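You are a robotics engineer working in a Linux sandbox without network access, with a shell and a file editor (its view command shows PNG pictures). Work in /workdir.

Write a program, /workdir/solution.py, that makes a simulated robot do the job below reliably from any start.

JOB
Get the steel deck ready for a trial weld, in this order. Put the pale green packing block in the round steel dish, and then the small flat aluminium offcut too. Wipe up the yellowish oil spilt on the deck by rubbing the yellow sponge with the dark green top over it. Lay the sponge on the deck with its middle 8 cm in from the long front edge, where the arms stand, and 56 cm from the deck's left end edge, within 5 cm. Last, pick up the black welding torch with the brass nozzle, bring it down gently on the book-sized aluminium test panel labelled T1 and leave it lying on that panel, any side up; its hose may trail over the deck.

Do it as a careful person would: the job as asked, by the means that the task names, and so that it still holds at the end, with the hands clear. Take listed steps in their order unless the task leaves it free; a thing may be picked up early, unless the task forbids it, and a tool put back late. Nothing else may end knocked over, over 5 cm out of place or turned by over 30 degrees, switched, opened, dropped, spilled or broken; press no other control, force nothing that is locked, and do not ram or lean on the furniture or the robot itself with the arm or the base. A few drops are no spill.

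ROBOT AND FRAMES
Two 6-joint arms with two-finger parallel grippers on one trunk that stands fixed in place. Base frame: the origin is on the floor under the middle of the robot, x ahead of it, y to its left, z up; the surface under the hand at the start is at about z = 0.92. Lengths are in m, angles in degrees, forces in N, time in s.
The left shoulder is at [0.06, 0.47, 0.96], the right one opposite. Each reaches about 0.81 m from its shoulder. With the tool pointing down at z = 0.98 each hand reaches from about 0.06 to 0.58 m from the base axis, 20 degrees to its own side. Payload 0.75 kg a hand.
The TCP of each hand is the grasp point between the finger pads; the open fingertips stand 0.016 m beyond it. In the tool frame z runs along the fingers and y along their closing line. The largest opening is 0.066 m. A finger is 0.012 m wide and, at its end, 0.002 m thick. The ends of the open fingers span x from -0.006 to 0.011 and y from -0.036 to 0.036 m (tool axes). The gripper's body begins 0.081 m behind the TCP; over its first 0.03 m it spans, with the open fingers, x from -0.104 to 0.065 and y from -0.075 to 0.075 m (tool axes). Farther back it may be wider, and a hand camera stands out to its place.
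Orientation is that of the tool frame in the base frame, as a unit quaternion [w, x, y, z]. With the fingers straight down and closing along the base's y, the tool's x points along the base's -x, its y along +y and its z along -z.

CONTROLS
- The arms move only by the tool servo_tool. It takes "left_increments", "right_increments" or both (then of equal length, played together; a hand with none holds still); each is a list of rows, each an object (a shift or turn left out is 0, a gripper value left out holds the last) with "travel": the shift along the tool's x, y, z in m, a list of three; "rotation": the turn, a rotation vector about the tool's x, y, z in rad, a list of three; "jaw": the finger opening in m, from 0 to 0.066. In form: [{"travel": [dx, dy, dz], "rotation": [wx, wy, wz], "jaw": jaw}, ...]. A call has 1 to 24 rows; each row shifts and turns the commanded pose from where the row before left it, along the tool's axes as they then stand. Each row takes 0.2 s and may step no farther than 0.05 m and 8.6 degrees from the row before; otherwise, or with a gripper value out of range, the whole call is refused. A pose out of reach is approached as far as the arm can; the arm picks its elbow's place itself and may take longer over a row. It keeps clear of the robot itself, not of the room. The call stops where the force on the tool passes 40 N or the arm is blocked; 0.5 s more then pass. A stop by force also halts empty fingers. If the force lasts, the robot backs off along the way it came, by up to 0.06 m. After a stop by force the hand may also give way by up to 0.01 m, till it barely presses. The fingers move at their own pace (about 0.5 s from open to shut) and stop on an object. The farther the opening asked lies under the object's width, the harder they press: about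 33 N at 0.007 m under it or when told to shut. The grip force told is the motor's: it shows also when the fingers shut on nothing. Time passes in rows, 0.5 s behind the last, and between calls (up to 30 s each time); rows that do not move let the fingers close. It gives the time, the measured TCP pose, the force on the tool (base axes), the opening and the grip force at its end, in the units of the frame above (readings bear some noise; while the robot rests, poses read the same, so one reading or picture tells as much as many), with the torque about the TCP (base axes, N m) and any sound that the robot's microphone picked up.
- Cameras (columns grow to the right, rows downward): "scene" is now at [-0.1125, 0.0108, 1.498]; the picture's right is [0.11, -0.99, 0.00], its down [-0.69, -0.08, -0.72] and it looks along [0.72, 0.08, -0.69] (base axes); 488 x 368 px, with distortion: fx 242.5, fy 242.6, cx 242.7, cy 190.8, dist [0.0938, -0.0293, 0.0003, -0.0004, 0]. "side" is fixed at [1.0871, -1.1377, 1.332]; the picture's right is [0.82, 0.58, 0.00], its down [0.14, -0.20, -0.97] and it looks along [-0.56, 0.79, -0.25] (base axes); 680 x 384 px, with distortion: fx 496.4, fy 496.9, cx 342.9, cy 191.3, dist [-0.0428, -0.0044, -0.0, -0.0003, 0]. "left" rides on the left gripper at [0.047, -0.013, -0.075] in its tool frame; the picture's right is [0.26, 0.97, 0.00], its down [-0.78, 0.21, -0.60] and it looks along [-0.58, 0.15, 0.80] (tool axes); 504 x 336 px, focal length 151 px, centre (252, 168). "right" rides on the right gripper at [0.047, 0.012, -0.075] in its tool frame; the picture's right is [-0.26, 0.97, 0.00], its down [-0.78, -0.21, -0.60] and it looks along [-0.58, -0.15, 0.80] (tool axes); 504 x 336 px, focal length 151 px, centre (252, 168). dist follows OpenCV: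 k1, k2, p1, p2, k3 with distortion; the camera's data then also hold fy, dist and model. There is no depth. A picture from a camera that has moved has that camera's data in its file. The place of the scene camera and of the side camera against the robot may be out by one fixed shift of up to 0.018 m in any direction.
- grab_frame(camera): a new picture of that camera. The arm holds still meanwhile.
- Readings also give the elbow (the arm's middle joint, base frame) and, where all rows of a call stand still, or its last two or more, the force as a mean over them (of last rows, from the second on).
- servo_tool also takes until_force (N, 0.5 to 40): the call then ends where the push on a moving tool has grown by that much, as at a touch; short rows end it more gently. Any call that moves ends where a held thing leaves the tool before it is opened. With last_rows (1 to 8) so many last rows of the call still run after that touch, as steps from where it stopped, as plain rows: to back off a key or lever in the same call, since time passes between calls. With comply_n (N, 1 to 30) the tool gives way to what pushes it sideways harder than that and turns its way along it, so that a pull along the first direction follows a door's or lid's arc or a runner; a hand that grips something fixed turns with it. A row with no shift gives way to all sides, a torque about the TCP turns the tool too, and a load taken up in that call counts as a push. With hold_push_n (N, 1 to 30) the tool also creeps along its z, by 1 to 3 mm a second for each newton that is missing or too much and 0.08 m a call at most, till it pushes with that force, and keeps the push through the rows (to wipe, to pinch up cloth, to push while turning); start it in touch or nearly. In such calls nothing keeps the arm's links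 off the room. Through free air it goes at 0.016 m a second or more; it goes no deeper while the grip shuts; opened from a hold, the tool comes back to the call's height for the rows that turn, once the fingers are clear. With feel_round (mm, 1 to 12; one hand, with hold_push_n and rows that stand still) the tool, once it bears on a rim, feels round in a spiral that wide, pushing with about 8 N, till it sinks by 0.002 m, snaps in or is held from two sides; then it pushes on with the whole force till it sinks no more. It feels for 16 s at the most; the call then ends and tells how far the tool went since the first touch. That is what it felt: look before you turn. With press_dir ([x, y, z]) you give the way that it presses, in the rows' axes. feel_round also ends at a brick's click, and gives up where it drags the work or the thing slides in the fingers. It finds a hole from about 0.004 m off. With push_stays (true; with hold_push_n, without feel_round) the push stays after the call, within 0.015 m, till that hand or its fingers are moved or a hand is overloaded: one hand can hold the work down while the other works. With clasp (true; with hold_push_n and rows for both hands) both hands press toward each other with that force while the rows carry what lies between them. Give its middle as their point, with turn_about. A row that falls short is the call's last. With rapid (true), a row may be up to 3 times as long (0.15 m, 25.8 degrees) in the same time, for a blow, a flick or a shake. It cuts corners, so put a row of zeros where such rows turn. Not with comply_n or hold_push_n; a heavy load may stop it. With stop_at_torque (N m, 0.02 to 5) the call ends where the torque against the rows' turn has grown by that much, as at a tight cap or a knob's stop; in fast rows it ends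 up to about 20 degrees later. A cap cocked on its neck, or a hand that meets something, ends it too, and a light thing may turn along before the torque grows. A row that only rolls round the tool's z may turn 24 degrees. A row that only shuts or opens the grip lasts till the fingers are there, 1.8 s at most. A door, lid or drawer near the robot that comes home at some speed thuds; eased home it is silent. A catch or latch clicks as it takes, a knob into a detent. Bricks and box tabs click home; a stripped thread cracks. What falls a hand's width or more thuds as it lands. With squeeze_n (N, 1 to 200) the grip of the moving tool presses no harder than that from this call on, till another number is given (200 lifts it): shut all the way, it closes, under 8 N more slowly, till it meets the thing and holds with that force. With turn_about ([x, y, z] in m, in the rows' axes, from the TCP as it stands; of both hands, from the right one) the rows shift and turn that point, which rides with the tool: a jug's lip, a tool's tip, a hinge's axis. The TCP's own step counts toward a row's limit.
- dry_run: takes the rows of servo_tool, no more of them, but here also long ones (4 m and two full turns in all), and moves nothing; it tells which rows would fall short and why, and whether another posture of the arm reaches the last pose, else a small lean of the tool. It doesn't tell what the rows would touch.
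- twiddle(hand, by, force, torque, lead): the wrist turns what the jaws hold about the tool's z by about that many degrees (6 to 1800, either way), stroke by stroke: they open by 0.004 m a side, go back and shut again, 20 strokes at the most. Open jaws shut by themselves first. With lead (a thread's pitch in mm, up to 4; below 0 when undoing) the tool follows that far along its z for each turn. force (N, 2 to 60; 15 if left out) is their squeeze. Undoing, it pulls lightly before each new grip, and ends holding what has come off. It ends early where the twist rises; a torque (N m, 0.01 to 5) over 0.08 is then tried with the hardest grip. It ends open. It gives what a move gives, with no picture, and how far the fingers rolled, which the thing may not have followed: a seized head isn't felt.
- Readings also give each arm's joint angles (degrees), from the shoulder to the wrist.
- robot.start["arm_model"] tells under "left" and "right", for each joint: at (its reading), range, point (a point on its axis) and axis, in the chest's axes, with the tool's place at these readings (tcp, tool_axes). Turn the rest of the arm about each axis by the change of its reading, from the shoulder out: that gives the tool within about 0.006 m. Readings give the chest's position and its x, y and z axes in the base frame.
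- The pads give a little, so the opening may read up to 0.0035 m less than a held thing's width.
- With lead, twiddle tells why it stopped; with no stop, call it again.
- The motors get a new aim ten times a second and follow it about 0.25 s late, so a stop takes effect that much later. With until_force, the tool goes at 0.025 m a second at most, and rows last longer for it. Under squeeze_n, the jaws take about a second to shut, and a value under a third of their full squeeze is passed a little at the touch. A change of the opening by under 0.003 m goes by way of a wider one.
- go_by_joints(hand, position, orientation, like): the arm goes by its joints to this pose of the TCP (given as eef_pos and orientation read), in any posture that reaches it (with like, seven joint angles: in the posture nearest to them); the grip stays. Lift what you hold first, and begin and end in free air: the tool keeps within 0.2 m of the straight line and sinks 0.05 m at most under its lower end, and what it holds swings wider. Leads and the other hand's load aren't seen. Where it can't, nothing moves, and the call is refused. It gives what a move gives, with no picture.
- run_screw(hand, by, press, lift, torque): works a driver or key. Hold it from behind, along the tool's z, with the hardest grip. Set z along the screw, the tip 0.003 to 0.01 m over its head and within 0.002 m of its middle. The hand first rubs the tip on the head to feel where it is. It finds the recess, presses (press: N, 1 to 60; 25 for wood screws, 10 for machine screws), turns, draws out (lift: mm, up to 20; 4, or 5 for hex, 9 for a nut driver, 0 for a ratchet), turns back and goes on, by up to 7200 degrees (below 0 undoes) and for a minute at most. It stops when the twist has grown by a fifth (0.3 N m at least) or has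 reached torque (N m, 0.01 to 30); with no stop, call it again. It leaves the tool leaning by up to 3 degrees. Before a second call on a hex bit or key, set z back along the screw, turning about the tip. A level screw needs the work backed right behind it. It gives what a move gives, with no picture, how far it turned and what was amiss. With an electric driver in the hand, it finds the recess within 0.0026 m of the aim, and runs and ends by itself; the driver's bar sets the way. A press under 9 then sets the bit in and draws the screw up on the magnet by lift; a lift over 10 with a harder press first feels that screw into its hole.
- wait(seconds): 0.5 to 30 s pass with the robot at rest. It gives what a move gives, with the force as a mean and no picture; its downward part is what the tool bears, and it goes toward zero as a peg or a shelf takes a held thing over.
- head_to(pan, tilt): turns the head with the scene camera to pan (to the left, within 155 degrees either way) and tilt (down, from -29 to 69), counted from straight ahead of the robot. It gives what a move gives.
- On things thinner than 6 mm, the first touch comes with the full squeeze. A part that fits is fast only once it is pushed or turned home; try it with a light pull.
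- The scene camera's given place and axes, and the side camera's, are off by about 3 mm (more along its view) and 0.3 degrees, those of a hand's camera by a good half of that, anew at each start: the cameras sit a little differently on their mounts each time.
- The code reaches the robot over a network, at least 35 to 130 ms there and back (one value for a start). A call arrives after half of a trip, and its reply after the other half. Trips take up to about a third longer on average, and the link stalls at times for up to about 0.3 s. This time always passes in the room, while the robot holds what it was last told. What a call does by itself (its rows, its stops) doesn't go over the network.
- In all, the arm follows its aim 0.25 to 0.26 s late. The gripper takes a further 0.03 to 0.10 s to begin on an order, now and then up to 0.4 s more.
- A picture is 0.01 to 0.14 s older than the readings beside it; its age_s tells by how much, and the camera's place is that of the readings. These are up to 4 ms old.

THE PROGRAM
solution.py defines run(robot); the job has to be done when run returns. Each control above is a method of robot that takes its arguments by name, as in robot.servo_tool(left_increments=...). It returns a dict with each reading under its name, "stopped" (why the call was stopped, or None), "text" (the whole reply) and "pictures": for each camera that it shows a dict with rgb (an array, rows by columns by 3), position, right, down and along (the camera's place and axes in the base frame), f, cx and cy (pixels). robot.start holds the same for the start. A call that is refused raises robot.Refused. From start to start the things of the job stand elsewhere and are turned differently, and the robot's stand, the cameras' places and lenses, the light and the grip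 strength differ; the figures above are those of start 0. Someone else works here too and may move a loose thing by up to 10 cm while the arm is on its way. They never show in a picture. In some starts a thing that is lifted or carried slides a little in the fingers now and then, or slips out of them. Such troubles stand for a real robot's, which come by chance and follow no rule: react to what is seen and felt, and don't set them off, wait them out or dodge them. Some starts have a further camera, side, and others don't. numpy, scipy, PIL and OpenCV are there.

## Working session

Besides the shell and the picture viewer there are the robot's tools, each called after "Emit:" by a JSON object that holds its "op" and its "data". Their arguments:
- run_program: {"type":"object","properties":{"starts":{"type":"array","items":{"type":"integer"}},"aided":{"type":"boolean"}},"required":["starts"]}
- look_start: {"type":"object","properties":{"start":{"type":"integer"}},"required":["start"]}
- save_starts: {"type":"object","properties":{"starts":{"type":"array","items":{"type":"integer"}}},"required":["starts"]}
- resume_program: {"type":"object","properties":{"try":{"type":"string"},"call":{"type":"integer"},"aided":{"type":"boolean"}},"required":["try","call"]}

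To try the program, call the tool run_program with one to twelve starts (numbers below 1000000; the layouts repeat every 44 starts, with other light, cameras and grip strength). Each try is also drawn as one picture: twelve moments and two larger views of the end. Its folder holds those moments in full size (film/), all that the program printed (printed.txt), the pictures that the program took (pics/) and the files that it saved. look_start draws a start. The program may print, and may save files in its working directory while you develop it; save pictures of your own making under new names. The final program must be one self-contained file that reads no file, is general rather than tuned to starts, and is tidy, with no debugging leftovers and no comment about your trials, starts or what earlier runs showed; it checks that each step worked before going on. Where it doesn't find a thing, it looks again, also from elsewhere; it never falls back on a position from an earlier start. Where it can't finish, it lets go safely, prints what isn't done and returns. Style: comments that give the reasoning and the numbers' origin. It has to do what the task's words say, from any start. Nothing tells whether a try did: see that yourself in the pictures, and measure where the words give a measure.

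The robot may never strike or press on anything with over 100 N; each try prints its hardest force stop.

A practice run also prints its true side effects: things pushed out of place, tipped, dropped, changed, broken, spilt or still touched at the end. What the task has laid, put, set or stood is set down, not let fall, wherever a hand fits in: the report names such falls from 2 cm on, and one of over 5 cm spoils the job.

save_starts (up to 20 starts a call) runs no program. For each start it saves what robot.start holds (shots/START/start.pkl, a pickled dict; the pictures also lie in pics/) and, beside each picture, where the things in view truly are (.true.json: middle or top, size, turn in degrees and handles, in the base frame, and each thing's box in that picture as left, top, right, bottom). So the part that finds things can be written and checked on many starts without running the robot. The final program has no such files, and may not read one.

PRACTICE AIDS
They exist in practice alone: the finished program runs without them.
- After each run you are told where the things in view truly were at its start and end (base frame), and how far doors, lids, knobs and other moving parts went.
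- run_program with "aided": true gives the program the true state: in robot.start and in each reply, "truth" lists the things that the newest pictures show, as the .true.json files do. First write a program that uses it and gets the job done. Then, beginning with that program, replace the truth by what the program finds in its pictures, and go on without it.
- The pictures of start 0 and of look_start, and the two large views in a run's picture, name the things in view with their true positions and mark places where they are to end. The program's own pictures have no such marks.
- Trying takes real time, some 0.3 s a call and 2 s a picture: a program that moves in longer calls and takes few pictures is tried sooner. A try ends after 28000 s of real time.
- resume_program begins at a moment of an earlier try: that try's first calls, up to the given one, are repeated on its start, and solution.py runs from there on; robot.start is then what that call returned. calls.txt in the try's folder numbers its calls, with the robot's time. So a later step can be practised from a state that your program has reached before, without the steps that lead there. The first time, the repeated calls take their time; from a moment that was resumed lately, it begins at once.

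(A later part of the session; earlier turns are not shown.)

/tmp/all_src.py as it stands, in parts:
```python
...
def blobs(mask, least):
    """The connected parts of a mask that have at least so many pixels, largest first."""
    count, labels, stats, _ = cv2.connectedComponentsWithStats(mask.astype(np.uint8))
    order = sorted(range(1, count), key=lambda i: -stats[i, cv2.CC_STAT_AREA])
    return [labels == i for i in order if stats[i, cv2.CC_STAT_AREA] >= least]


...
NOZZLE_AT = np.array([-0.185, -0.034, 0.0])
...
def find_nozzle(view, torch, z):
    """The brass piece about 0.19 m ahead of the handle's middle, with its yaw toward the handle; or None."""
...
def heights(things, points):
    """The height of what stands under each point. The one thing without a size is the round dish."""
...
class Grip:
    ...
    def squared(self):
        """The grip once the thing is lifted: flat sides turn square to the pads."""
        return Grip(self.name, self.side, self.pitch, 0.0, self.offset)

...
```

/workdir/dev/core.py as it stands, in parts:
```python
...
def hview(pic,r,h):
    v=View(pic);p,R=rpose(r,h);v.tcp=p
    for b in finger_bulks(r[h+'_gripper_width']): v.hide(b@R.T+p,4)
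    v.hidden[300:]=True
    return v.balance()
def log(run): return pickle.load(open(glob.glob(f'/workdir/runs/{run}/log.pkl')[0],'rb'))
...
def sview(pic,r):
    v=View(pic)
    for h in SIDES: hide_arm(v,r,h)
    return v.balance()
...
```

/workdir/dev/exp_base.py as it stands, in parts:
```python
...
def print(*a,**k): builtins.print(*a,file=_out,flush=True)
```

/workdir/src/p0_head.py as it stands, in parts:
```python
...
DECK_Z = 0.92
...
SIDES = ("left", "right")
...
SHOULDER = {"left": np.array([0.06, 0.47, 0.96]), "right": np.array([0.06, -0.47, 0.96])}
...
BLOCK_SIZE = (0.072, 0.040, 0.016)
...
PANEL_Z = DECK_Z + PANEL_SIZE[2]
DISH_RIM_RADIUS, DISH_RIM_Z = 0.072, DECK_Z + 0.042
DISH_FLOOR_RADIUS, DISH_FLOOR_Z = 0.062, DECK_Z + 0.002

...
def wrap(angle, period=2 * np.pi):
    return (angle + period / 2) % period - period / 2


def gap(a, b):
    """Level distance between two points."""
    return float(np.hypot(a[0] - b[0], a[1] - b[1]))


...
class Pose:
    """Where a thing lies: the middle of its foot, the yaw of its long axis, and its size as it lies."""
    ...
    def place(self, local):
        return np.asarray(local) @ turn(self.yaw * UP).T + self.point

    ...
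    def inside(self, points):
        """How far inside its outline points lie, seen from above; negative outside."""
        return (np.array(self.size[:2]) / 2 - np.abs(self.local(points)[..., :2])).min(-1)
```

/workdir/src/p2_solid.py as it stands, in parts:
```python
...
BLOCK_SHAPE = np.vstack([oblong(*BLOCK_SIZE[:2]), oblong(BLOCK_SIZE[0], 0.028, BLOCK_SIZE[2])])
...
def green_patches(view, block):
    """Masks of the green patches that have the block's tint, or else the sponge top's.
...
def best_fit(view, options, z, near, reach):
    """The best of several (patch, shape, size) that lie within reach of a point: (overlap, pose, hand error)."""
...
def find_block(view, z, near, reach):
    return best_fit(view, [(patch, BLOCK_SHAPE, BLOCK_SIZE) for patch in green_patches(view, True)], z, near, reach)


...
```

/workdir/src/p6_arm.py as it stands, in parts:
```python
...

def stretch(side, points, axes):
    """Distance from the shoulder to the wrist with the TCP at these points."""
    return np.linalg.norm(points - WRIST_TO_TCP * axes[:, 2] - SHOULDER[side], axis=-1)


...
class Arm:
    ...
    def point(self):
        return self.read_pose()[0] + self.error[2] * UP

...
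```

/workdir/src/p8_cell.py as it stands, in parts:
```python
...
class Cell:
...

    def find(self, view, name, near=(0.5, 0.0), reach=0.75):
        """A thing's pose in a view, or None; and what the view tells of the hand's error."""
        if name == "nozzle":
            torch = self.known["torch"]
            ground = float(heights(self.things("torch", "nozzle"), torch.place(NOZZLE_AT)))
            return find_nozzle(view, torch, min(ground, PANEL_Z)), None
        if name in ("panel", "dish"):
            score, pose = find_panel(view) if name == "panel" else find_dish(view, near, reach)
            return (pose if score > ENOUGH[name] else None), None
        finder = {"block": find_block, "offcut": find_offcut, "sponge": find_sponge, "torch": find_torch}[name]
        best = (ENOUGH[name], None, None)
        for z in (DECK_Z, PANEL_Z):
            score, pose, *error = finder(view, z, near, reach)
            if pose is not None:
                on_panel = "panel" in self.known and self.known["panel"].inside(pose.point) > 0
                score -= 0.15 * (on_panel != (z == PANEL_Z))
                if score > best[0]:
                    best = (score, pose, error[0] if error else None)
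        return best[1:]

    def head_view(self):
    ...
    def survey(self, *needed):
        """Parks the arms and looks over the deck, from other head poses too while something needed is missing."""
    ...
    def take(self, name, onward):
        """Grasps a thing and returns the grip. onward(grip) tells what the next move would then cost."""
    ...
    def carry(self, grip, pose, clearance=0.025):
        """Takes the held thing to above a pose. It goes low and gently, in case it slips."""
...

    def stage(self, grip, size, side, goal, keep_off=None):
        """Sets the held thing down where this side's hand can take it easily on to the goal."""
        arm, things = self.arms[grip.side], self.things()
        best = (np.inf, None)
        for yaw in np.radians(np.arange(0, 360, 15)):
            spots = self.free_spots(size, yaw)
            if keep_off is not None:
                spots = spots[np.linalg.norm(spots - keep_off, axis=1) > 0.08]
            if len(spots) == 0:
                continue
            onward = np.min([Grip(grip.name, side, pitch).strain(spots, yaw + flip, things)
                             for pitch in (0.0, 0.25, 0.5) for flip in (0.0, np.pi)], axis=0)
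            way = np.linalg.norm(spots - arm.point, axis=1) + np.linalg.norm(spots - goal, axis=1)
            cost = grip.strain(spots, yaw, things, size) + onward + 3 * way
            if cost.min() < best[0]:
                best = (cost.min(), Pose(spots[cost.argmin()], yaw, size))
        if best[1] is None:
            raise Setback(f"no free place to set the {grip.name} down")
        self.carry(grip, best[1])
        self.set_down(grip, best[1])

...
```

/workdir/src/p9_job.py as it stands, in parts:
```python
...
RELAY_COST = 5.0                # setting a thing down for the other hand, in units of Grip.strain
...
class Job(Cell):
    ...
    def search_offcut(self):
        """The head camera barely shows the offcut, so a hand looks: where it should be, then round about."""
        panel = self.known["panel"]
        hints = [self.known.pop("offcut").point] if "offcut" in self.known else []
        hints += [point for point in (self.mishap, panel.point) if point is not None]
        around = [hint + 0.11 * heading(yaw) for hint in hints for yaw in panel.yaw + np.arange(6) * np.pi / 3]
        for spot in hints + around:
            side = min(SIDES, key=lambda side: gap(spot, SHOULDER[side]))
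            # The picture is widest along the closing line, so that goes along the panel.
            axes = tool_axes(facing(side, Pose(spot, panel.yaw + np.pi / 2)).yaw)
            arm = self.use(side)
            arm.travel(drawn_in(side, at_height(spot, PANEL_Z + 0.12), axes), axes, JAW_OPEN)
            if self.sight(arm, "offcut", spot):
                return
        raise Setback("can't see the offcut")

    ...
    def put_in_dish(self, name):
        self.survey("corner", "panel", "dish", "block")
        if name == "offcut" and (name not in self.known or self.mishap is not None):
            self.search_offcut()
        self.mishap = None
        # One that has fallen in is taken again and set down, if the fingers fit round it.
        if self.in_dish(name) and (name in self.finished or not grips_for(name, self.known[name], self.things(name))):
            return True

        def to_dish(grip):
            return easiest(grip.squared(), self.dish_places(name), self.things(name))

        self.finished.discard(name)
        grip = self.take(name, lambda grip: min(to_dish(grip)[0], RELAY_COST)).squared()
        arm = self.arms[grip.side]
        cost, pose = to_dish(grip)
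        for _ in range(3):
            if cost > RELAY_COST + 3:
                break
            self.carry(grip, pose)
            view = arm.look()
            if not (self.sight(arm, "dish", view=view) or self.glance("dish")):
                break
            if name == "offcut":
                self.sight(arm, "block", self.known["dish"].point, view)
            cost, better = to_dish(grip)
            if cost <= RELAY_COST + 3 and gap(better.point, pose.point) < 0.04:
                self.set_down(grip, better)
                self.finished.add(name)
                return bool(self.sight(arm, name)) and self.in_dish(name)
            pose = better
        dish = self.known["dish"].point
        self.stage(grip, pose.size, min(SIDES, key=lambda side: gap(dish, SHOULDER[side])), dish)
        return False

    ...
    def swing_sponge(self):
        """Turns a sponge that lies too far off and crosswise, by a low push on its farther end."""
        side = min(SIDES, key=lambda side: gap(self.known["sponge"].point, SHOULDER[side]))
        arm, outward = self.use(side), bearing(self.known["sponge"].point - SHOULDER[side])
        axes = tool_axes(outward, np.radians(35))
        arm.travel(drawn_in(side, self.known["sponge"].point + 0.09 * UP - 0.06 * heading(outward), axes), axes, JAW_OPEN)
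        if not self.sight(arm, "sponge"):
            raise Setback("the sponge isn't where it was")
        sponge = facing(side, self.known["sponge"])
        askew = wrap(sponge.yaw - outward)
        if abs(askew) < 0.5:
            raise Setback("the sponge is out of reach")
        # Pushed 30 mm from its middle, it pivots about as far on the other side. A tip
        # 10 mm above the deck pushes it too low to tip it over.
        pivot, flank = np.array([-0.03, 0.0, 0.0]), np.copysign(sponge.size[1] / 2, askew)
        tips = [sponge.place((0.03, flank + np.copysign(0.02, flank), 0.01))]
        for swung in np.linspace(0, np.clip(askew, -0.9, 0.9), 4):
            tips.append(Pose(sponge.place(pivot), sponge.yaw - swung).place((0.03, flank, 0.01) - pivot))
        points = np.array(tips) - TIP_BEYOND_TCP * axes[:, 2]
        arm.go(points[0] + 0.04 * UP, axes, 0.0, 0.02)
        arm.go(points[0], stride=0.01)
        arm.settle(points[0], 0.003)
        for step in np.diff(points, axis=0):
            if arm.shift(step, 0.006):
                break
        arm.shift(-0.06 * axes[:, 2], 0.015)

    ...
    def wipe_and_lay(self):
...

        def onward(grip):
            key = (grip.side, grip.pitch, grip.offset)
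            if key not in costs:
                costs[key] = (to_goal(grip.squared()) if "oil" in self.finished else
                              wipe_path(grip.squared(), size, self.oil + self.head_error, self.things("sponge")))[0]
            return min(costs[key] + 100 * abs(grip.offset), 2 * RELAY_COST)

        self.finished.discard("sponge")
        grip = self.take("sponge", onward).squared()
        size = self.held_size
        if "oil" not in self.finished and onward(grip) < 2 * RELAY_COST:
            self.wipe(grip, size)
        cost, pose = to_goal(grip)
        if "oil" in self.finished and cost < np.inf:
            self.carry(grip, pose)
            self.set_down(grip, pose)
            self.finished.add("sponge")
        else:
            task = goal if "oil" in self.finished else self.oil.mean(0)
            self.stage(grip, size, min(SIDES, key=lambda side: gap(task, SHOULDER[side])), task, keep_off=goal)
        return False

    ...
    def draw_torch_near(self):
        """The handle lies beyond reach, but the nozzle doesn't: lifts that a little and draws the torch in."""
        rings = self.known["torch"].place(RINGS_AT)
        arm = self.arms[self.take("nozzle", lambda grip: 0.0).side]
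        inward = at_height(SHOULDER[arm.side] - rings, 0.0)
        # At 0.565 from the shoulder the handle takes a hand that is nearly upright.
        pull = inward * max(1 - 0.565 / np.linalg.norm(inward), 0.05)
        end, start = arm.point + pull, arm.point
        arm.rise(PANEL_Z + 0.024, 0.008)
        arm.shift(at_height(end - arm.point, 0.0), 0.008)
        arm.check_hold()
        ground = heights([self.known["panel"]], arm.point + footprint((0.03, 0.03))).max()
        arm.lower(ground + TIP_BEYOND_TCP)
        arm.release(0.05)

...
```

```bash
cd /workdir && python3 - <<'E'
import re
def sub(f,a,b):
    s=open(f).read(); assert s.count(a)==1,(f,a,s.count(a)); open(f,'w').write(s.replace(a,b))
sub('src/p0_head.py','''DISH_RIM_RADIUS, DISH_RIM_Z = 0.072, DECK_Z + 0.042
DISH_FLOOR_RADIUS, DISH_FLOOR_Z = 0.062, DECK_Z + 0.002''','''DISH_RIM_RADIUS, DISH_RIM_Z = 0.073, DECK_Z + 0.042
DISH_FLOOR_RADIUS, DISH_FLOOR_Z = 0.065, DECK_Z + 0.014''')
sub('src/p2_solid.py','''    return best_fit(view, [(patch, BLOCK_SHAPE, BLOCK_SIZE) for patch in green_patches(view, True)], z, near, reach)
''','''    patches = list(green_patches(view, True))
    options = [(patch, BLOCK_SHAPE, BLOCK_SIZE) for patch in patches]
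    if z == DISH_FLOOR_Z:
        # The dish mirrors the block's colour, but far more dimly than its lit faces show it.
        lit = [blobs(patch & (view.green > 0.5 * np.percentile(view.green[patch], 95)), 1)[0] for patch in patches]
        options = [(patch, shape, BLOCK_SIZE) for patch in lit for shape in (BLOCK_SHAPE, BLOCK_SHAPE[4:])]
    return best_fit(view, options, z, near, reach)
''')
sub('src/p8_cell.py','''        for z in (DECK_Z, PANEL_Z):
            score, pose, *error = finder(view, z, near, reach)
            if pose is not None:
                on_panel = "panel" in self.known and self.known["panel"].inside(pose.point) > 0
                score -= 0.15 * (on_panel != (z == PANEL_Z))
                if score > best[0]:
                    best = (score, pose, error[0] if error else None)
        return best[1:]
''','''        for z in (DECK_Z, PANEL_Z) + ((DISH_FLOOR_Z,) if name in ("block", "offcut") else ()):
            score, pose, *error = finder(view, z, near, reach)
            if pose is not None and (z == DISH_FLOOR_Z) == (self.level_at(pose.point) == DISH_FLOOR_Z):
                score -= 0.15 * (z != self.level_at(pose.point))
                if score > best[0]:
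                    best = (score, pose, error[0] if error else None)
        return best[1:]
''')
sub('src/p8_cell.py','''    def find(self, view, name''','''    def level_at(self, point):
        """The height of what a thing at this point lies on."""
        if "dish" in self.known and gap(point, self.known["dish"].point) < DISH_RIM_RADIUS:
            return DISH_FLOOR_Z
        return PANEL_Z if "panel" in self.known and self.known["panel"].inside(point) > 0 else DECK_Z

    def find(self, view, name''')
sub('src/p8_cell.py','''            torch = self.known["torch"]
            ground = float(heights(self.things("torch", "nozzle"), torch.place(NOZZLE_AT)))
            return find_nozzle(view, torch, min(ground, PANEL_Z)), None
''','''            torch = self.known["torch"]
            return find_nozzle(view, torch, self.level_at(torch.place(NOZZLE_AT))), None
''')
sub('src/p9_job.py','''        self.survey("corner", "panel", "dish", "block")
''','''        self.survey("corner", "panel", "dish", *{name} - {"offcut"})
''')
sub('src/p9_job.py','''        self.finished.discard(name)
        grip = self.take(name, lambda grip: min(to_dish(grip)[0], RELAY_COST)).squared()
        arm = self.arms[grip.side]
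        cost, pose = to_dish(grip)
        for _ in range(3):
            if cost > RELAY_COST + 3:
                break
            self.carry(grip, pose)
''','''        def onward(grip):
            return min(to_dish(grip)[0], RELAY_COST * (3 if grip.side == nearer else 1))

        nearer = nearer_side(self.known["dish"].point)
        self.finished.discard(name)
        grip = self.take(name, onward).squared()
        arm = self.arms[grip.side]
        cost, pose = to_dish(grip)
        for _ in range(3):
            if cost > RELAY_COST + 3:
                break
            # The camera looks ahead of the fingers; from a little behind, it shows the whole dish.
            self.carry(grip, Pose(pose.place((-0.07 * np.sin(grip.pitch), 0, 0)), pose.yaw, pose.size))
''')
sub('src/p9_job.py','''        dish = self.known["dish"].point
        self.stage(grip, pose.size, min(SIDES, key=lambda side: gap(dish, SHOULDER[side])), dish)
''','''        self.stage(grip, pose.size, self.known["dish"].point)
''')
sub('src/p9_job.py','''            task = goal if "oil" in self.finished else self.oil.mean(0)
            self.stage(grip, size, min(SIDES, key=lambda side: gap(task, SHOULDER[side])), task, keep_off=goal)
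''','''            self.stage(grip, size, goal if "oil" in self.finished else self.oil.mean(0), keep_off=goal)
''')
sub('src/p9_job.py','side = min(SIDES, key=lambda side: gap(spot, SHOULDER[side]))','side = nearer_side(spot)')
sub('src/p9_job.py','side = min(SIDES, key=lambda side: gap(self.known["sponge"].point, SHOULDER[side]))','side = nearer_side(self.known["sponge"].point)')
sub('src/p9_job.py','end, start = arm.point + pull, arm.point','end = arm.point + pull')
sub('src/p8_cell.py','''    def stage(self, grip, size, side, goal, keep_off=None):
        """Sets the held thing down where this side's hand can take it easily on to the goal."""
        arm, things = self.arms[grip.side], self.things()
''','''    def stage(self, grip, size, goal, keep_off=None):
        """Sets the held thing down where the hand nearer to the goal can take it easily."""
        arm, things, side = self.arms[grip.side], self.things(), nearer_side(goal)
''')
sub('src/p6_arm.py','''def stretch(side''','''def nearer_side(point):
    return min(SIDES, key=lambda side: gap(point, SHOULDER[side]))


def stretch(side''')
E
cat > dev/t26.py <<'E'
from core import *
for run,idx in(('010_start4',(5,6,7,8,9,10)),('010_start42',(10,11,15))):
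    L=log(run)
    for i in idx:
        e=L[i]
        v=sview(e['pic'],e['r']) if e['cam']=='scene' else hview(e['pic'],e['r'],e['cam'])
        t=e['truth']['packing block']
        s,p,er=find_block(v,DISH_FLOOR_Z,t['centre'],.13)
        print(run,i,round(s,2),p.point[:2]-t['centre'][:2],round(np.degrees(wrap(p.yaw-np.radians(t['yaw']),np.pi))),er)
E
cd dev; python3 t26.py; cd ..; dev/build.sh
```

```text
010_start4 5 0.96 [ 0.003 -0.015] -1 [ 0.046 -0.05   0.002]
010_start4 6 0.8 [0.016 0.005] -1 [0. 0. 0.]
010_start4 7 0.83 [0.007 0.004] -2 [0. 0. 0.]
010_start4 8 0.84 [0.016 0.006] -3 [0. 0. 0.]
010_start4 9 0.77 [0.017 0.005] -6 [0. 0. 0.]
010_start4 10 0.82 [0.015 0.005] -3 [0. 0. 0.]
010_start42 10 0.96 [-0.002  0.002] 4 [ 0.029 -0.037 -0.004]
010_start42 11 0.78 [ 0.003 -0.003] 2 [0. 0. 0.]
010_start42 15 0.79 [ 0.004 -0.003] 2 [0. 0. 0.]
1529 solution.py
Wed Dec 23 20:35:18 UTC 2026
```

Emit:
{"op": "run_program", "data": {"starts": [4,42,19], "aided": true}}

```text
start 4: the program ran to its end; ended at 338 s after 158 calls; force stops 0; side effects: sponge was laid on the spill, not wiped over it; picture: runs/011_start4/film.png
truly, at the start (base frame, m): packing block middle [0.354, -0.273, 0.95], turned -103.0 degrees; steel parts dish middle [0.307, 0.084, 0.941], turned 159.0 degrees; aluminium offcut middle [0.329, -0.38, 0.945], turned -103.0 degrees; sponge middle [0.475, 0.109, 0.936]; steel deck top [0.57, -0.3, 0.92], turned -90.0 degrees; welding torch middle [0.641, -0.442, 0.938], turned -90.0 degrees; aluminium test panel middle [0.36, -0.336, 0.931], turned -103.0 degrees; pliers middle [0.342, 0.299, 0.928], turned -90.0 degrees; gas nozzle middle [0.541, -0.351, 0.93], turned -90.0 degrees; torch trigger middle [0.663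, -0.452, 0.939], slid to -0.0 (shut 0.0, open 0.005)
truly, at the end (base frame, m): packing block middle [0.322, 0.074, 0.942], turned -118.0 degrees; steel parts dish middle [0.307, 0.083, 0.941], turned 160.0 degrees; aluminium offcut middle [0.331, -0.379, 0.945], turned -104.0 degrees; sponge middle [0.475, 0.109, 0.936]; steel deck top [0.57, -0.3, 0.92], turned -90.0 degrees; welding torch middle [0.641, -0.442, 0.938], turned -90.0 degrees; aluminium test panel middle [0.362, -0.335, 0.931], turned -104.0 degrees; gas nozzle middle [0.541, -0.351, 0.93], turned -90.0 degrees; pliers middle [0.342, 0.299, 0.928], turned -90.0 degrees; torch trigger middle [0.663, -0.452, 0.939], slid to -0.0 (shut 0.0, open 0.005)
truly, parts that move: torch trigger slides from 0 (shut) to 5 (open) mm: -0 at the start, -0 to -0 on the way, -0 at the end
Trying again: the offcut isn't where it was
Trying again: the offcut isn't where it was
Trying again: the offcut isn't where it was
Trying again: the offcut isn't where it was
Trying again: the offcut isn't where it was
Trying again: the offcut isn't where it was
Trying again: the offcut isn't where it was
Trying again: the offcut isn't where it was
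Trying again: the offcut isn't where it was
Trying again: the offcut isn't where it was
Not done: put the offcut in the dish
Not done: wipe up the oil and lay the sponge down
Not done: lay the torch on the panel

start 42: the program ran to its end; ended at 596 s after 419 calls; force stops 0; side effects: sponge is still touched; picture: runs/011_start42/film.png
truly, at the start (base frame, m): packing block middle [0.295, -0.214, 0.95], turned -72.0 degrees; steel parts dish middle [0.357, 0.258, 0.941], turned -90.0 degrees; aluminium offcut middle [0.329, -0.319, 0.945], turned -72.0 degrees; sponge middle [0.609, 0.179, 0.936]; steel deck top [0.57, -0.15, 0.92], turned -90.0 degrees; welding torch middle [0.641, -0.292, 0.938], turned -90.0 degrees; aluminium test panel middle [0.333, -0.265, 0.931], turned -72.0 degrees; gas nozzle middle [0.54, -0.202, 0.93], turned -90.0 degrees; pliers middle [0.342, 0.449, 0.928], turned -90.0 degrees
truly, at the end (base frame, m): packing block middle [0.352, 0.242, 0.942], turned -47.0 degrees; steel parts dish middle [0.357, 0.259, 0.941], turned -91.0 degrees; aluminium offcut middle [0.388, 0.284, 0.937], turned -48.0 degrees; sponge middle [0.385, 0.653, 1.074]; steel deck top [0.57, -0.15, 0.92], turned -90.0 degrees; welding torch middle [0.641, -0.292, 0.938], turned -90.0 degrees; aluminium test panel middle [0.337, -0.264, 0.931], turned -73.0 degrees; pliers middle [0.342, 0.449, 0.928], turned -90.0 degrees; orange air valve lever middle [0.665, 0.947, 1.111], turned to 0.0 degrees (shut 0.0, open 90.0); gas nozzle middle [0.54, -0.202, 0.93], turned -90.0 degrees
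truly, parts that move: torch trigger slides from 0 (shut) to 5 (open) mm: -0 at the start, -0 to -0 on the way, -0 at the end; spray bottle trigger turns from 0 (shut) to 20 (open) degrees: -0 at the start, -0 to -0 on the way, -0 at the end; orange air valve lever turns from 0 (shut) to 90 (open) degrees: 0 at the start, 0 to 0 on the way, 0 at the end
Trying again: the left hand lost its grip
Trying again: lost sight of the sponge
Trying again: lost sight of the sponge
Trying again: lost sight of the sponge
Trying again: lost sight of the sponge
Trying again: lost sight of the sponge
Trying again: lost sight of the sponge
Not done: wipe up the oil and lay the sponge down
Not done: lay the torch on the panel

start 19: the program ran to its end; ended at 549 s after 405 calls; force stops 1, the hardest at 40 N; side effects: sponge is still touched; picture: runs/011_start19/film.png
truly, at the start (base frame, m): packing block middle [0.404, -0.365, 0.95], turned 87.0 degrees; steel parts dish middle [0.294, 0.141, 0.941], turned -105.0 degrees; aluminium offcut middle [0.41, -0.255, 0.945], turned 87.0 degrees; sponge middle [0.461, 0.152, 0.936]; steel deck top [0.57, -0.2, 0.92], turned -90.0 degrees; welding torch middle [0.641, -0.342, 0.938], turned -90.0 degrees; aluminium test panel middle [0.387, -0.304, 0.931], turned 87.0 degrees; gas nozzle middle [0.54, -0.252, 0.93], turned -90.0 degrees; torch trigger middle [0.662, -0.353, 0.939], slid to -0.0 (shut 0.0, open 0.005); pliers middle [0.342, 0.399, 0.928], turned -90.0 degrees
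truly, at the end (base frame, m): packing block middle [0.28, 0.133, 0.942], turned 123.0 degrees; steel parts dish middle [0.294, 0.141, 0.941], turned -105.0 degrees; aluminium offcut middle [0.329, 0.158, 0.937], turned 121.0 degrees; sponge middle [0.474, 0.588, 0.755]; steel deck top [0.57, -0.2, 0.92], turned -90.0 degrees; welding torch middle [0.641, -0.342, 0.938], turned -90.0 degrees; aluminium test panel middle [0.385, -0.304, 0.931], turned 87.0 degrees; pliers middle [0.342, 0.399, 0.928], turned -90.0 degrees; scouring pad middle [0.66, 0.29, 0.925], turned -78.0 degrees; gas nozzle middle [0.54, -0.252, 0.93], turned -90.0 degrees
truly, parts that move: torch trigger slides from 0 (shut) to 5 (open) mm: -0 at the start, -0 to -0 on the way, -0 at the end; spray bottle trigger turns from 0 (shut) to 20 (open) degrees: -0 at the start, -0 to -0 on the way, -0 at the end; orange air valve lever turns from 0 (shut) to 90 (open) degrees: 0 at the start, 0 to 0 on the way, 0 at the end; front short clamp arm turns from 0 (shut) to -26 (open) degrees: 0 at the start, 0 to 0 on the way, 0 at the end
Trying again: the fingers missed the block
Trying again: the sponge isn't where it was
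Trying again: can't see the sponge
Trying again: can't see the sponge
Trying again: can't see the sponge
Trying again: can't see the sponge
Trying again: can't see the sponge
Trying again: can't see the sponge
Trying again: can't see the sponge
Trying again: can't see the sponge
Not done: wipe up the oil and lay the sponge down
Not done: lay the torch on the panel
```

```bash
cd /workdir && cat > dev/o.sh <<'E'
#!/bin/bash
# o.sh RUN FROM_PATTERN NLINES
grep -v "^   truth\|^      oil" /workdir/runs/$1/out.txt | sed 's/squeeze_n/sq/; s/hold_push_n/push/' | awk -v p="$2" -v n="$3" -v k="${4:-1}" '$0~p{c++} c>=k&&m<n{print; m++}' | cut -c1-${5:-170}
E
chmod +x dev/o.sh; dev/o.sh 011_start4 "> search_offcut" 32; echo ======; dev/o.sh 011_start42 "> wipe_and_lay" 175
```

```text
> search_offcut
  #48 56.5 r5  [0.3641, -0.3481, 1.0598] d[-5, -3, -2] t[-0.4, 1.0] F[-10, -5, -6] e96 w=0.0659 g=0.0 
  #49 57.3 r1  [0.3646, -0.3474, 1.0596] d[-4, -2, -2] t[-0.5, 1.0] F[-11, -6, -5] e96 w=0.0659 g=0.0 
> sight right offcut [ 0.369 -0.345  0.92 ]
  #50 PIC 6 right sight:offcut
      find_offcut 0.53 P(0.322,-0.392,0.920,75 w24)
      find_offcut 0.94 P(0.323,-0.383,0.942,75 w24)
      find_offcut 0.67 P(0.323,-0.382,0.934,75 w24)
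< sight P(0.323,-0.383,0.942,75 w24)
> take offcut .
  #51 66.7 r12  [0.3172, -0.4135, 1.0444] d[2, 0, -6] t[-0.4, 0.8] F[11, 0, 2] e119 w=0.0659 g=0.0 
  #52 67.6 r2  [0.3146, -0.4145, 1.0261] d[0, -1, -2] t[-0.2, 0.6] F[6, 1, 6] e122 w=0.0659 g=0.1 
> sight right offcut
  #53 PIC 7 right sight:offcut
      find_offcut 0.58 P(0.327,-0.426,0.920,78 w24)
      find_offcut 0.45 P(0.344,-0.250,0.942,-18 w24)
      find_offcut 0.61 P(0.322,-0.431,0.934,78 w24)
<! take the offcut isn't where it was
<! put_in_dish the offcut isn't where it was
> let_go
  #54 74.5 r1 {'sq': 200} [0.3143, -0.4146, 1.0251] d[0, -1, -3] t[-0.1, 0.7] F[3, 1, 2] e123 w=0.0659 g=0.0 
> put_in_dish offcut
> survey corner panel dish
  #55 75.2 r1  [0.3125, -0.4138, 1.0283] d[-2, 0, -9] t[0.0, 1.3] F[0, 0, -8] e122 w=0.0659 g=0.0 
  #56 77.8 r10  [0.2692, -0.4693, 1.1458] d[-1, 1, -4] t[0.1, 0.2] F[-7, -1, -11] e98 w=0.0659 g=0.0 
  #57 78.5 r0 {'position': [0.27, -0.47, 1.15]} [0.269, -0.4694, 1.1466] d[-1, 1, -3] t[0.0, 0.3] F[-7, -2, -10] e98 w=0.0659 g=0.1 
  #59 PIC 8 scene survey:corner
      find_block 0.34 P(0.361,0.081,0.920,73 w40)
      find_block 0.37 P(0.341,0.077,0.942,70 w40)
   known panelP(0.366,-0.348,0.920,78 w150) dishP(0.307,0.076,0.920,0) spongeP(0.484,0.106,0.920,15 w60) torchP(0.715,-0.473,0.920,-48 w36) nozzleP(0.555,-0.363,0.920,-1 
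> search_offcut
  #60 83.8 r4  [0.3226, -0.3858, 1.061] d[0, -3, -1] t[-0.1, 0.1] F[1, 0, 6] e106 w=0.0659 g=0.0 
======
> wipe_and_lay
> survey corner oil sponge
  #157 237.2 l2  [0.3819, 0.2892, 1.0341] d[-1, 0, -16] t[1.1, 2.1] F[1, 0, -8] e99 w=0.0321 g=0.2 
  #158 239.1 l6  [0.2748, 0.4673, 1.1416] d[5, -3, -8] t[-0.1, 1.7] F[1, 0, -8] e98 w=0.0659 g=0.0 
  #159 239.9 l0 {'position': [0.27, 0.47, 1.15]} [0.2734, 0.4695, 1.1433] d[3, -1, -7] t[-0.1, 1.6] F[4, -1, -3] e98 w=0.0659 g=0.1 
  #161 PIC 17 scene survey:corner
   known panelP(0.339,-0.267,0.920,-72 w150) dishP(0.358,0.259,0.920,0) spongeP(0.615,0.180,0.920,52 w60) torchP(0.699,-0.316,0.920,-48 w36) nozzleP(0.548,-0.203,0.920,-2
> swing_sponge
  #162 246.4 l11  [0.5581, 0.212, 1.0398] d[-4, 4, -10] t[0.8, 1.4] F[-14, 8, -5] e75 w=0.0659 g=0.0 
  #163 247.7 l3  [0.5618, 0.2094, 1.0072] d[0, 1, -3] t[0.4, 0.5] F[2, 0, 7] e80 w=0.0659 g=0.1 
> sight left sponge
  #164 PIC 18 left sight:sponge
      find_sponge 0.97 P(0.608,0.180,0.920,56 w60) [ 1.2 -1.9] -4.2
      find_sponge 0.97 P(0.608,0.181,0.942,55 w60) [ 1.5 -2.6] 16.7
< sight P(0.608,0.180,0.920,56 w60)
  #165 249.1 l2  [0.5746, 0.236, 0.9852] d[-1, -1, -2] t[0.3, 0.6] F[2, -2, 7] e82 w=0.0 g=26.2 
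  #166 250.7 l5  [0.5738, 0.2365, 0.9442] d[-2, -1, -3] t[0.3, 0.7] F[3, -1, 6] e86 w=0.0 g=26.7 
  #167 251.6 l1  [0.574, 0.2375, 0.9432] d[-3, 0, -7] t[0.3, 0.8] F[-10, 3, 0] e86 w=0.0 g=25.8 
  #168 252.5 l1  [0.5744, 0.2373, 0.9448] d[-4, 0, -9] t[0.4, 1.0] F[-17, 5, -2] e86 w=0.0 g=25.5 
  #169 253.9 l4  [0.5914, 0.2283, 0.9447] d[-3, 3, -9] t[0.5, 1.0] F[-18, 8, -2] e80 w=0.0 g=25.8 
  #170 255.4 l4  [0.6098, 0.2199, 0.9448] d[-4, 0, -9] t[0.3, 1.0] F[-19, 8, -2] e73 w=0.0 g=25.7 
  #171 256.8 l4  [0.6284, 0.2113, 0.9444] d[-2, 2, -9] t[0.5, 1.1] F[-21, 9, -3] e66 w=0.0 g=25.6 
  #172 258.3 l4  [0.6408, 0.1967, 0.9437] d[-3, 3, -10] t[0.5, 1.1] F[-21, 10, -2] e58 w=0.0 g=25.8 
  #173 260.0 l5  [0.6141, 0.2079, 0.9737] d[1, -2, -29] t[1.1, 2.4] F[21, -10, 0] e64 w=0.0 g=26.0 
< wipe_and_lay False
> wipe_and_lay
> survey corner oil sponge
  #174 261.4 l4  [0.6029, 0.213, 1.0328] d[1, -2, -34] t[1.5, 3.2] F[1, 0, -8] e58 w=0.0 g=25.9 
  #175 264.2 l11  [0.2765, 0.4674, 1.1464] d[7, -3, -4] t[0.0, 0.8] F[10, 0, 7] e97 w=0.0659 g=0.0 
  #176 265.1 l0 {'position': [0.27, 0.47, 1.15]} [0.2749, 0.4692, 1.1462] d[5, -1, -4] t[0.1, 1.0] F[11, -1, 8] e97 w=0.0659 g=0.1 
  #178 PIC 19 scene survey:corner
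   known panelP(0.336,-0.267,0.920,-72 w150) dishP(0.355,0.259,0.920,0) spongeP(0.628,0.155,0.920,3 w60) torchP(0.697,-0.316,0.920,-48 w36) nozzleP(0.548,-0.203,0.920,-2 
> take sponge .
  #179 273.2 l12  [0.5808, 0.1713, 1.0397] d[-3, 3, -10] t[0.7, 1.6] F[-16, 10, -6] e64 w=0.0659 g=0.0 
  #180 274.4 l3  [0.584, 0.1691, 1.0029] d[0, 1, -3] t[0.2, 0.7] F[3, -1, 7] e70 w=0.0659 g=0.0 
> sight left sponge
  #181 PIC 20 left sight:sponge
      find_sponge 0.98 P(0.621,0.154,0.920,9 w60) [ 2.7 -1.8] -5.6
      find_sponge 0.53 P(0.585,0.175,0.942,99 w60) [-0.2 -0.2] -4.5
< sight P(0.621,0.154,0.920,9 w60)
> close_in left G(sponge left p35 r-15 o0) 0.061
  #182 275.9 l1  [0.5858, 0.163, 0.987] d[-2, 2, -9] t[0.5, 0.9] F[-17, 12, -5] e68 w=0.0659 g=0.1 
  #183 276.7 l1  [0.5878, 0.1605, 0.9946] d[-1, 2, -9] t[0.7, 0.9] F[-18, 13, -5] e66 w=0.0659 g=0.0 
  #184 277.5 l1  [0.5878, 0.1603, 0.9953] d[-1, 2, -10] t[0.7, 0.9] F[-18, 13, -5] e66 w=0.0659 g=0.1 
> sight left sponge
  #185 PIC 21 left sight:sponge
      find_sponge 0.98 P(0.620,0.153,0.920,9 w60) [0.  0.4] 0.3
      find_sponge 0.60 P(0.585,0.173,0.942,98 w60) [-1.2  1.2] 0.8
< sight P(0.620,0.153,0.920,9 w60)
  #186 279.2 l2  [0.5979, 0.1563, 0.9761] d[-1, -1, -4] t[0.2, 0.7] F[2, -2, 6] e66 w=0.0659 g=0.1 
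  #187 280.0 l1  [0.5982, 0.1569, 0.9753] d[-2, -1, -8] t[0.3, 0.6] F[-13, 7, -2] e66 w=0.0659 g=0.1 
  #188 281.0 l1  [0.598, 0.158, 0.9765] d[-3, 0, -11] t[0.6, 0.9] F[-18, 11, -4] e65 w=0.0659 g=0.1 
  #189 281.8 l1  [0.5993, 0.1575, 0.9808] d[-3, 1, -9] t[0.5, 0.8] F[-20, 13, -5] e64 w=0.0659 g=0.0 
> sight left sponge
  #190 PIC 22 left sight:sponge
      find_sponge 0.98 P(0.620,0.152,0.920,9 w60) [-0.   0.2] 1.2
      find_sponge 0.63 P(0.588,0.171,0.942,99 w60) [-2.1  1.2] 5.8
< sight P(0.620,0.152,0.920,9 w60)
  #191 283.5 l2  [0.6026, 0.1548, 0.9671] d[-2, 0, -5] t[0.2, 0.7] F[4, -3, 7] e65 w=0.0659 g=0.1 
  #192 284.4 l1  [0.6026, 0.1556, 0.9652] d[-3, 1, -10] t[0.5, 1.1] F[-17, 11, -3] e65 w=0.0659 g=0.1 
  #193 285.2 l1  [0.6047, 0.1554, 0.9715] d[-2, 1, -10] t[0.5, 1.0] F[-19, 12, -5] e63 w=0.0659 g=0.0 
> sight left sponge
  #194 PIC 23 left sight:sponge
      find_sponge 0.98 P(0.619,0.151,0.920,9 w60) [-0.2  0.1] 0.3
      find_sponge 0.69 P(0.591,0.169,0.942,101 w60) [-4.1  2.6] 8.4
< sight P(0.619,0.151,0.920,9 w60)
  #195 286.5 l1  [0.6049, 0.1553, 0.9717] d[-2, 2, -8] t[0.5, 1.0] F[-13, 9, -1] e63 w=0.0659 g=0.0 
  #196 287.4 l1  [0.6048, 0.155, 0.9697] d[-2, 3, -8] t[0.6, 1.1] F[-12, 9, 0] e63 w=0.0659 g=0.0 
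  #197 288.2 l1  [0.6075, 0.153, 0.9633] d[-3, 2, -10] t[0.7, 1.2] F[-17, 11, -2] e62 w=0.0659 g=0.0 
  #198 289.1 l1  [0.6084, 0.1523, 0.9636] d[-3, 1, -11] t[0.7, 1.1] F[-19, 12, -3] e62 w=0.0659 g=0.1 
  #199 289.9 l1  [0.6117, 0.1513, 0.9604] d[-5, 0, -9] t[0.7, 1.1] F[-19, 11, 0] e61 w=0.0659 g=0.1 
  #200 290.8 l1  [0.6142, 0.1517, 0.9588] d[-4, 0, -8] t[0.6, 1.0] F[-13, 8, 1] e61 w=0.0659 g=0.1 
  #201 291.6 l1  [0.6179, 0.1509, 0.9528] d[-5, -1, -8] t[0.4, 0.9] F[-19, 11, 1] e60 w=0.0659 g=0.0 
  #202 292.4 l1  [0.6193, 0.1506, 0.9516] d[-4, -1, -7] t[0.4, 0.9] F[-20, 11, 0] e60 w=0.0659 g=0.0 
  #203 294.0 l1 {'sq': 200} [0.6212, 0.1501, 0.9537] d[-3, -2, -5] t[0.1, 0.5] F[0, -1, 2] e59 w=0.0344 g=6.6 stopped in row 1 (left hand): the held thing left the tool; 
  #204 295.4 l1  [0.6215, 0.1499, 0.9545] d[0, 0, 1] t[0.0, -0.1] F[11, -6, 5] e59 w=0.039 g=4.4 
< take G(sponge left p35 r-15 o0)
> wipe G(sponge left p35 r0 o0) (0.09,0.06,0.032)
> carry G(sponge left p35 r0 o0) P(0.428,0.040,0.920,-49 w60)
  #205 296.7 l3  [0.613, 0.155, 0.9648] d[1, -1, -14] t[0.4, 0.7] F[22, -14, 0] e61 w=0.0359 g=3.4 
  #206 297.7 l2  [0.6082, 0.1583, 0.976] d[0, -1, -18] t[0.6, 1.2] F[11, -7, -4] e61 w=0.0355 g=3.3 
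  #207 301.4 l15  [0.4321, 0.0413, 0.9739] d[4, 1, -7] t[0.6, 0.0] F[14, -14, 1] e85 w=0.0355 g=2.7 
  #208 302.4 l2  [0.4315, 0.0409, 0.9682] d[3, 1, 2] t[0.1, -0.5] F[10, -10, 5] e86 w=0.0355 g=2.4 
  #209 303.3 l1  [0.4316, 0.0409, 0.9656] d[3, 1, 5] t[-0.3, -0.7] F[9, -8, 6] e87 w=0.0355 g=2.9 
  #210 304.1 l1  [0.432, 0.0406, 0.9651] d[4, 1, 9] t[-0.5, -0.9] F[7, -6, 7] e87 w=0.0355 g=2.8 
  #211 305.0 l1  [0.4317, 0.0407, 0.9631] d[3, 1, 11] t[-0.8, -1.2] F[5, -6, 9] e88 w=0.0355 g=2.2 
  #212 305.8 l1  [0.4319, 0.0405, 0.9621] d[4, 0, 14] t[-1.0, -1.4] F[5, -4, 9] e88 w=0.0355 g=2.4 
  #213 306.7 l1  [0.4323, 0.0404, 0.9613] d[4, 0, 17] t[-1.2, -1.5] F[4, -3, 10] e89 w=0.0355 g=2.7 
  #214 307.5 l1  [0.4325, 0.0403, 0.9598] d[4, 0, 19] t[-1.4, -1.7] F[4, -2, 10] e89 w=0.0355 g=3.0 
  #215 308.3 l1  [0.4319, 0.0408, 0.959] d[4, 1, 14] t[-1.1, -1.5] F[-4, 6, 4] e89 w=0.0355 g=2.5 
  #216 309.8 l4 {'push': 4} [0.4572, 0.0661, 0.959] d[-4, -2, 0] t[-1.0, -0.9] F[-13, 9, 0] e88 w=0.0355 g=2.3 
  #217 311.9 l7 {'push': 4} [0.4071, 0.0193, 0.9582] d[12, 7, -1] t[-0.4, -1.3] F[-6, 14, 5] e88 w=0.0355 g=2.5 
  #218 313.0 l2 {'push': 4} [0.4075, -0.0021, 0.9558] d[-1, 0, -2] t[-0.0, -0.2] F[-8, 16, 7] e82 w=0.0355 g=3.0 
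  #219 315.5 l8 {'push': 4} [0.454, 0.034, 0.9548] d[-19, -19, -1] t[-0.9, 0.8] F[-1, 1, 1] e82 w=0.0353 g=1.8 stopped in row 8 (left hand): the held thing left the tool;
  #220 317.1 l5 {'push': 4} [0.4478, 0.0745, 0.9541] d[-1, -8, -1] t[-1.7, -0.5] F[10, -13, 9] e93 w=0.0353 g=1.8 
  #221 319.2 l7 {'push': 4} [0.396, 0.0375, 0.9546] d[13, 11, 1] t[0.1, -1.6] F[11, -5, 8] e94 w=0.0353 g=1.2 
<! wipe the left hand lost its grip
<! wipe_and_lay the left hand lost its grip
> let_go
  #222 320.9 l5  [0.3869, 0.034, 1.0056] d[-9, -3, -32] t[2.9, 2.9] F[2, -1, -8] e85 w=0.0348 g=0.1 
  #223 321.9 l2  [0.3875, 0.0325, 1.0383] d[-9, -5, -32] t[2.8, 2.9] F[0, 0, -8] e79 w=0.0348 g=0.1 
  #224 323.0 l1 {'sq': 200} [0.3876, 0.0326, 1.0391] d[-8, -5, -31] t[2.9, 2.8] F[3, -1, -7] e79 w=0.0657 g=0.0 
> wipe_and_lay
> survey corner oil sponge
  #225 326.0 l12  [0.2719, 0.4638, 1.1461] d[2, -6, -4] t[0.6, 2.4] F[1, 0, -8] e97 w=0.0657 g=0.0 
  #226 326.9 l0 {'position': [0.27, 0.47, 1.15]} [0.2731, 0.4694, 1.146] d[3, -1, -4] t[0.3, 1.4] F[11, -1, 9] e97 w=0.0657 g=0.1 
  #228 PIC 24 scene survey:corner
   known panelP(0.336,-0.267,0.920,-72 w150) dishP(0.355,0.259,0.920,0) torchP(0.697,-0.316,0.920,-48 w36) nozzleP(0.547,-0.204,0.920,-1 w22) blockP(0.350,0.241,0.934,135
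> take sponge .
  #229 337.0 l12  [0.3783, 0.056, 1.0422] d[-2, 5, -8] t[1.2, 0.9] F[-11, 13, -7] e68 w=0.0657 g=0.0 
  #230 338.0 l2  [0.38, 0.0515, 1.0159] d[0, 0, -2] t[0.5, 0.3] F[2, -2, 7] e72 w=0.0657 g=0.0 
> sight left sponge
  #231 PIC 25 left sight:sponge
      find_sponge 0.98 P(0.395,0.029,0.920,131 w60) [-0.6 -2. ] -4.1
      find_sponge 0.98 P(0.395,0.029,0.942,131 w60) [-0.7 -2.1] 17.5
< sight P(0.395,0.029,0.920,131 w60)
> close_in left G(sponge left p20 r0 o0) -0.945
  #232 339.6 l2  [0.3804, 0.046, 0.9952] d[-2, 3, -8] t[0.7, 0.5] F[-11, 16, -5] e72 w=0.0657 g=0.0 
  #233 340.4 l1  [0.3825, 0.043, 1.0007] d[-1, 2, -9] t[0.6, 0.4] F[-11, 16, -6] e70 w=0.0657 g=0.0 
  #234 341.3 l1  [0.3825, 0.0428, 1.0025] d[-1, 2, -8] t[0.7, 0.5] F[-12, 16, -6] e69 w=0.0657 g=0.0 
> sight left sponge
  #235 PIC 26 left sight:sponge
      find_sponge 0.98 P(0.393,0.028,0.920,131 w60) [-0.3  0.1] -0.4
      find_sponge 0.98 P(0.393,0.029,0.942,131 w60) [-0.3 -0.1] 21.3
< sight P(0.393,0.028,0.920,131 w60)
  #236 342.8 l2  [0.3851, 0.0387, 0.9819] d[0, 1, -3] t[0.2, 0.5] F[2, -2, 6] e71 w=0.0657 g=0.1 
  #237 343.6 l1  [0.385, 0.0387, 0.9804] d[0, 2, -6] t[0.4, 0.5] F[-7, 13, -2] e71 w=0.0657 g=0.1 
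  #238 344.5 l1  [0.384, 0.0383, 0.9824] d[-1, 3, -8] t[0.6, 0.8] F[-11, 16, -5] e71 w=0.0657 g=0.1 
  #239 345.3 l1  [0.3844, 0.0376, 0.9835] d[-2, 3, -8] t[0.6, 0.8] F[-12, 17, -6] e70 w=0.0657 g=0.1 
> sight left sponge
  #240 PIC 27 left sight:sponge
      find_sponge 0.98 P(0.392,0.029,0.920,131 w60) [ 0.3 -0. ] 1.0
      find_sponge 0.65 P(0.381,0.032,0.942,133 w32) [19.6  7.6] 1.5
< sight P(0.392,0.029,0.920,131 w60)
  #241 346.8 l2  [0.3854, 0.036, 0.973] d[-1, 0, -2] t[0.5, 0.5] F[2, -2, 7] e72 w=0.0657 g=0.0 
  #242 347.6 l1  [0.3857, 0.0363, 0.9722] d[-1, 1, -5] t[0.6, 0.5] F[-3, 4, 2] e72 w=0.0657 g=0.0 
  #243 348.5 l1  [0.3851, 0.0367, 0.9714] d[-3, 2, -8] t[0.9, 0.8] F[-12, 16, -5] e72 w=0.0657 g=0.1 
  #244 349.3 l1  [0.3862, 0.0354, 0.9752] d[-3, 2, -7] t[0.8, 0.7] F[-12, 17, -5] e71 w=0.0657 g=0.1 
> sight left sponge
  #245 PIC 28 left sight:sponge
      find_sponge 0.98 P(0.392,0.029,0.920,131 w60) [-0.1  0.3] 0.2
      find_sponge 0.88 P(0.415,0.036,0.942,31 w32) [ -6.4 -24.7] 35.0
< sight P(0.392,0.029,0.920,131 w60)
  #246 350.9 l1  [0.3865, 0.0351, 0.9747] d[-2, 2, -6] t[0.9, 0.8] F[-8, 11, -1] e71 w=0.0657 g=0.1 
  #247 351.8 l1  [0.3866, 0.0349, 0.974] d[-2, 1, -5] t[0.9, 0.8] F[-5, 6, 2] e71 w=0.0657 g=0.1 
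  #248 352.6 l1  [0.3883, 0.0326, 0.9692] d[-1, 0, -3] t[0.6, 0.5] F[0, 0, 5] e71 w=0.0657 g=0.0 
  #249 353.5 l1  [0.3886, 0.0326, 0.9664] d[-1, 0, -3] t[0.6, 0.5] F[3, -4, 7] e71 w=0.0657 g=0.1 
  #250 354.4 l1  [0.389, 0.0321, 0.9616] d[-1, 0, -2] t[0.4, 0.4] F[1, -2, 8] e72 w=0.0657 g=0.1 
  #251 355.2 l1  [0.3894, 0.0313, 0.9584] d[-1, 0, -3] t[0.4, 0.4] F[2, -2, 7] e72 w=0.0657 g=0.1 
  #252 356.1 l1  [0.3906, 0.0297, 0.9501] d[-2, 1, -4] t[0.7, 0.7] F[-2, 4, 4] e72 w=0.0657 g=0.0 
  #253 357.1 l1 {'sq': 200} [0.3914, 0.0286, 0.9501] d[-1, 0, -4] t[0.3, 0.5] F[4, -5, 7] e72 w=0.0365 g=7.8 
  #254 358.0 l1  [0.3914, 0.0286, 0.9499] d[-1, 0, -4] t[0.3, 0.5] F[5, -6, 7] e72 w=0.0365 g=7.0 
< take G(sponge left p20 r0 o0)
> wipe G(sponge left p20 r0 o0) (0.09,0.06,0.032)
> carry G(sponge left p20 r0 o0) P(0.428,0.040,0.920,-49 w60)
  #255 359.3 l3  [0.3901, 0.0306, 0.964] d[-2, 2, -20] t[1.5, 1.4] F[-6, 8, -6] e69 w=0.0363 g=7.8 
  #256 360.4 l2  [0.3907, 0.0303, 0.9774] d[-2, 1, -22] t[1.7, 1.5] F[-6, 7, -8] e66 w=0.0363 g=6.6 
  #257 361.6 l3  [0.4245, 0.0423, 0.9719] d[-3, 3, -8] t[1.2, 1.1] F[-14, 15, -4] e64 w=0.0363 g=6.8 
  #258 362.6 l2  [0.4264, 0.0403, 0.9617] d[-2, 1, -4] t[0.6, 0.5] F[2, -4, 7] e65 w=0.0363 g=6.5 
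  #259 363.5 l1  [0.4267, 0.0401, 0.9586] d[-1, 1, -3] t[0.5, 0.4] F[2, -1, 6] e66 w=0.0363 g=7.4 
  #260 364.3 l1  [0.4266, 0.04, 0.9547] d[-1, 0, -3] t[0.5, 0.4] F[2, -3, 6] e66 w=0.0363 g=6.9 
  #261 365.2 l1  [0.4269, 0.04, 0.9516] d[-1, 0, -2] t[0.4, 0.3] F[4, -5, 8] e67 w=0.0365 g=7.5 
  #262 366.0 l1  [0.427, 0.0395, 0.95] d[-1, 0, 1] t[0.2, 0.1] F[3, -4, 9] e67 w=0.0365 g=7.4 
  #263 366.8 l1  [0.4276, 0.039, 0.9481] d[0, -1, 3] t[0.1, 0.1] F[2, -3, 10] e68 w=0.0367 g=7.5 
  #264 367.7 l1  [0.4273, 0.0394, 0.9477] d[-1, 0, -3] t[0.1, 0.1] F[-3, 4, 4] e68 w=0.0367 g=7.9 
  #265 369.1 l4 {'push': 4} [0.4544, 0.0618, 0.9455] d[-6, -6, -2] t[-0.6, 0.3] F[-6, 2, 8] e68 w=0.0367 g=8.1 
  #266 371.2 l7 {'push': 4} [0.4096, 0.0236, 0.9438] d[14, 12, -2] t[0.7, -0.9] F[-5, 14, 3] e68 w=0.0367 g=8.6 
  #267 372.4 l3 {'push': 4} [0.4075, -0.0023, 0.9427] d[0, 1, -1] t[-0.1, -0.5] F[-9, 20, 8] e61 w=0.0369 g=8.5 
  #268 374.7 l8 {'push': 4} [0.4551, 0.0354, 0.9416] d[-18, -18, -1] t[-1.5, 1.2] F[-14, 6, 8] e60 w=0.0369 g=9.3 
  #269 376.1 l4 {'push': 4} [0.4539, 0.08, 0.9409] d[6, -2, -1] t[-0.1, 0.1] F[12, -18, 15] e73 w=0.0369 g=9.0 
  #270 378.4 l8 {'push': 4} [0.3981, 0.042, 0.9409] d[15, 16, 0] t[1.8, -0.7] F[10, -5, 9] e75 w=0.0369 g=8.7 
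  #271 379.8 l4 {'push': 4} [0.4012, -0.0028, 0.9424] d[-6, 0, 2] t[-0.1, -0.2] F[-10, 19, 6] e62 w=0.0367 g=8.8 
  #272 382.0 l8 {'push': 4} [0.4573, 0.0357, 0.941] d[-16, -17, -1] t[-1.7, 0.8] F[-17, 8, 8] e61 w=0.037 g=8.8 
  #273 383.3 l3 {'push': 4} [0.4637, 0.0638, 0.9405] d[3, -4, 0] t[-0.3, 0.6] F[11, -20, 15] e66 w=0.037 g=9.4 
  #274 385.5 l8 {'push': 4} [0.416, 0.0316, 0.9399] d[21, 20, -1] t[2.4, -1.2] F[16, -11, 12] e68 w=0.0369 g=8.7 
```

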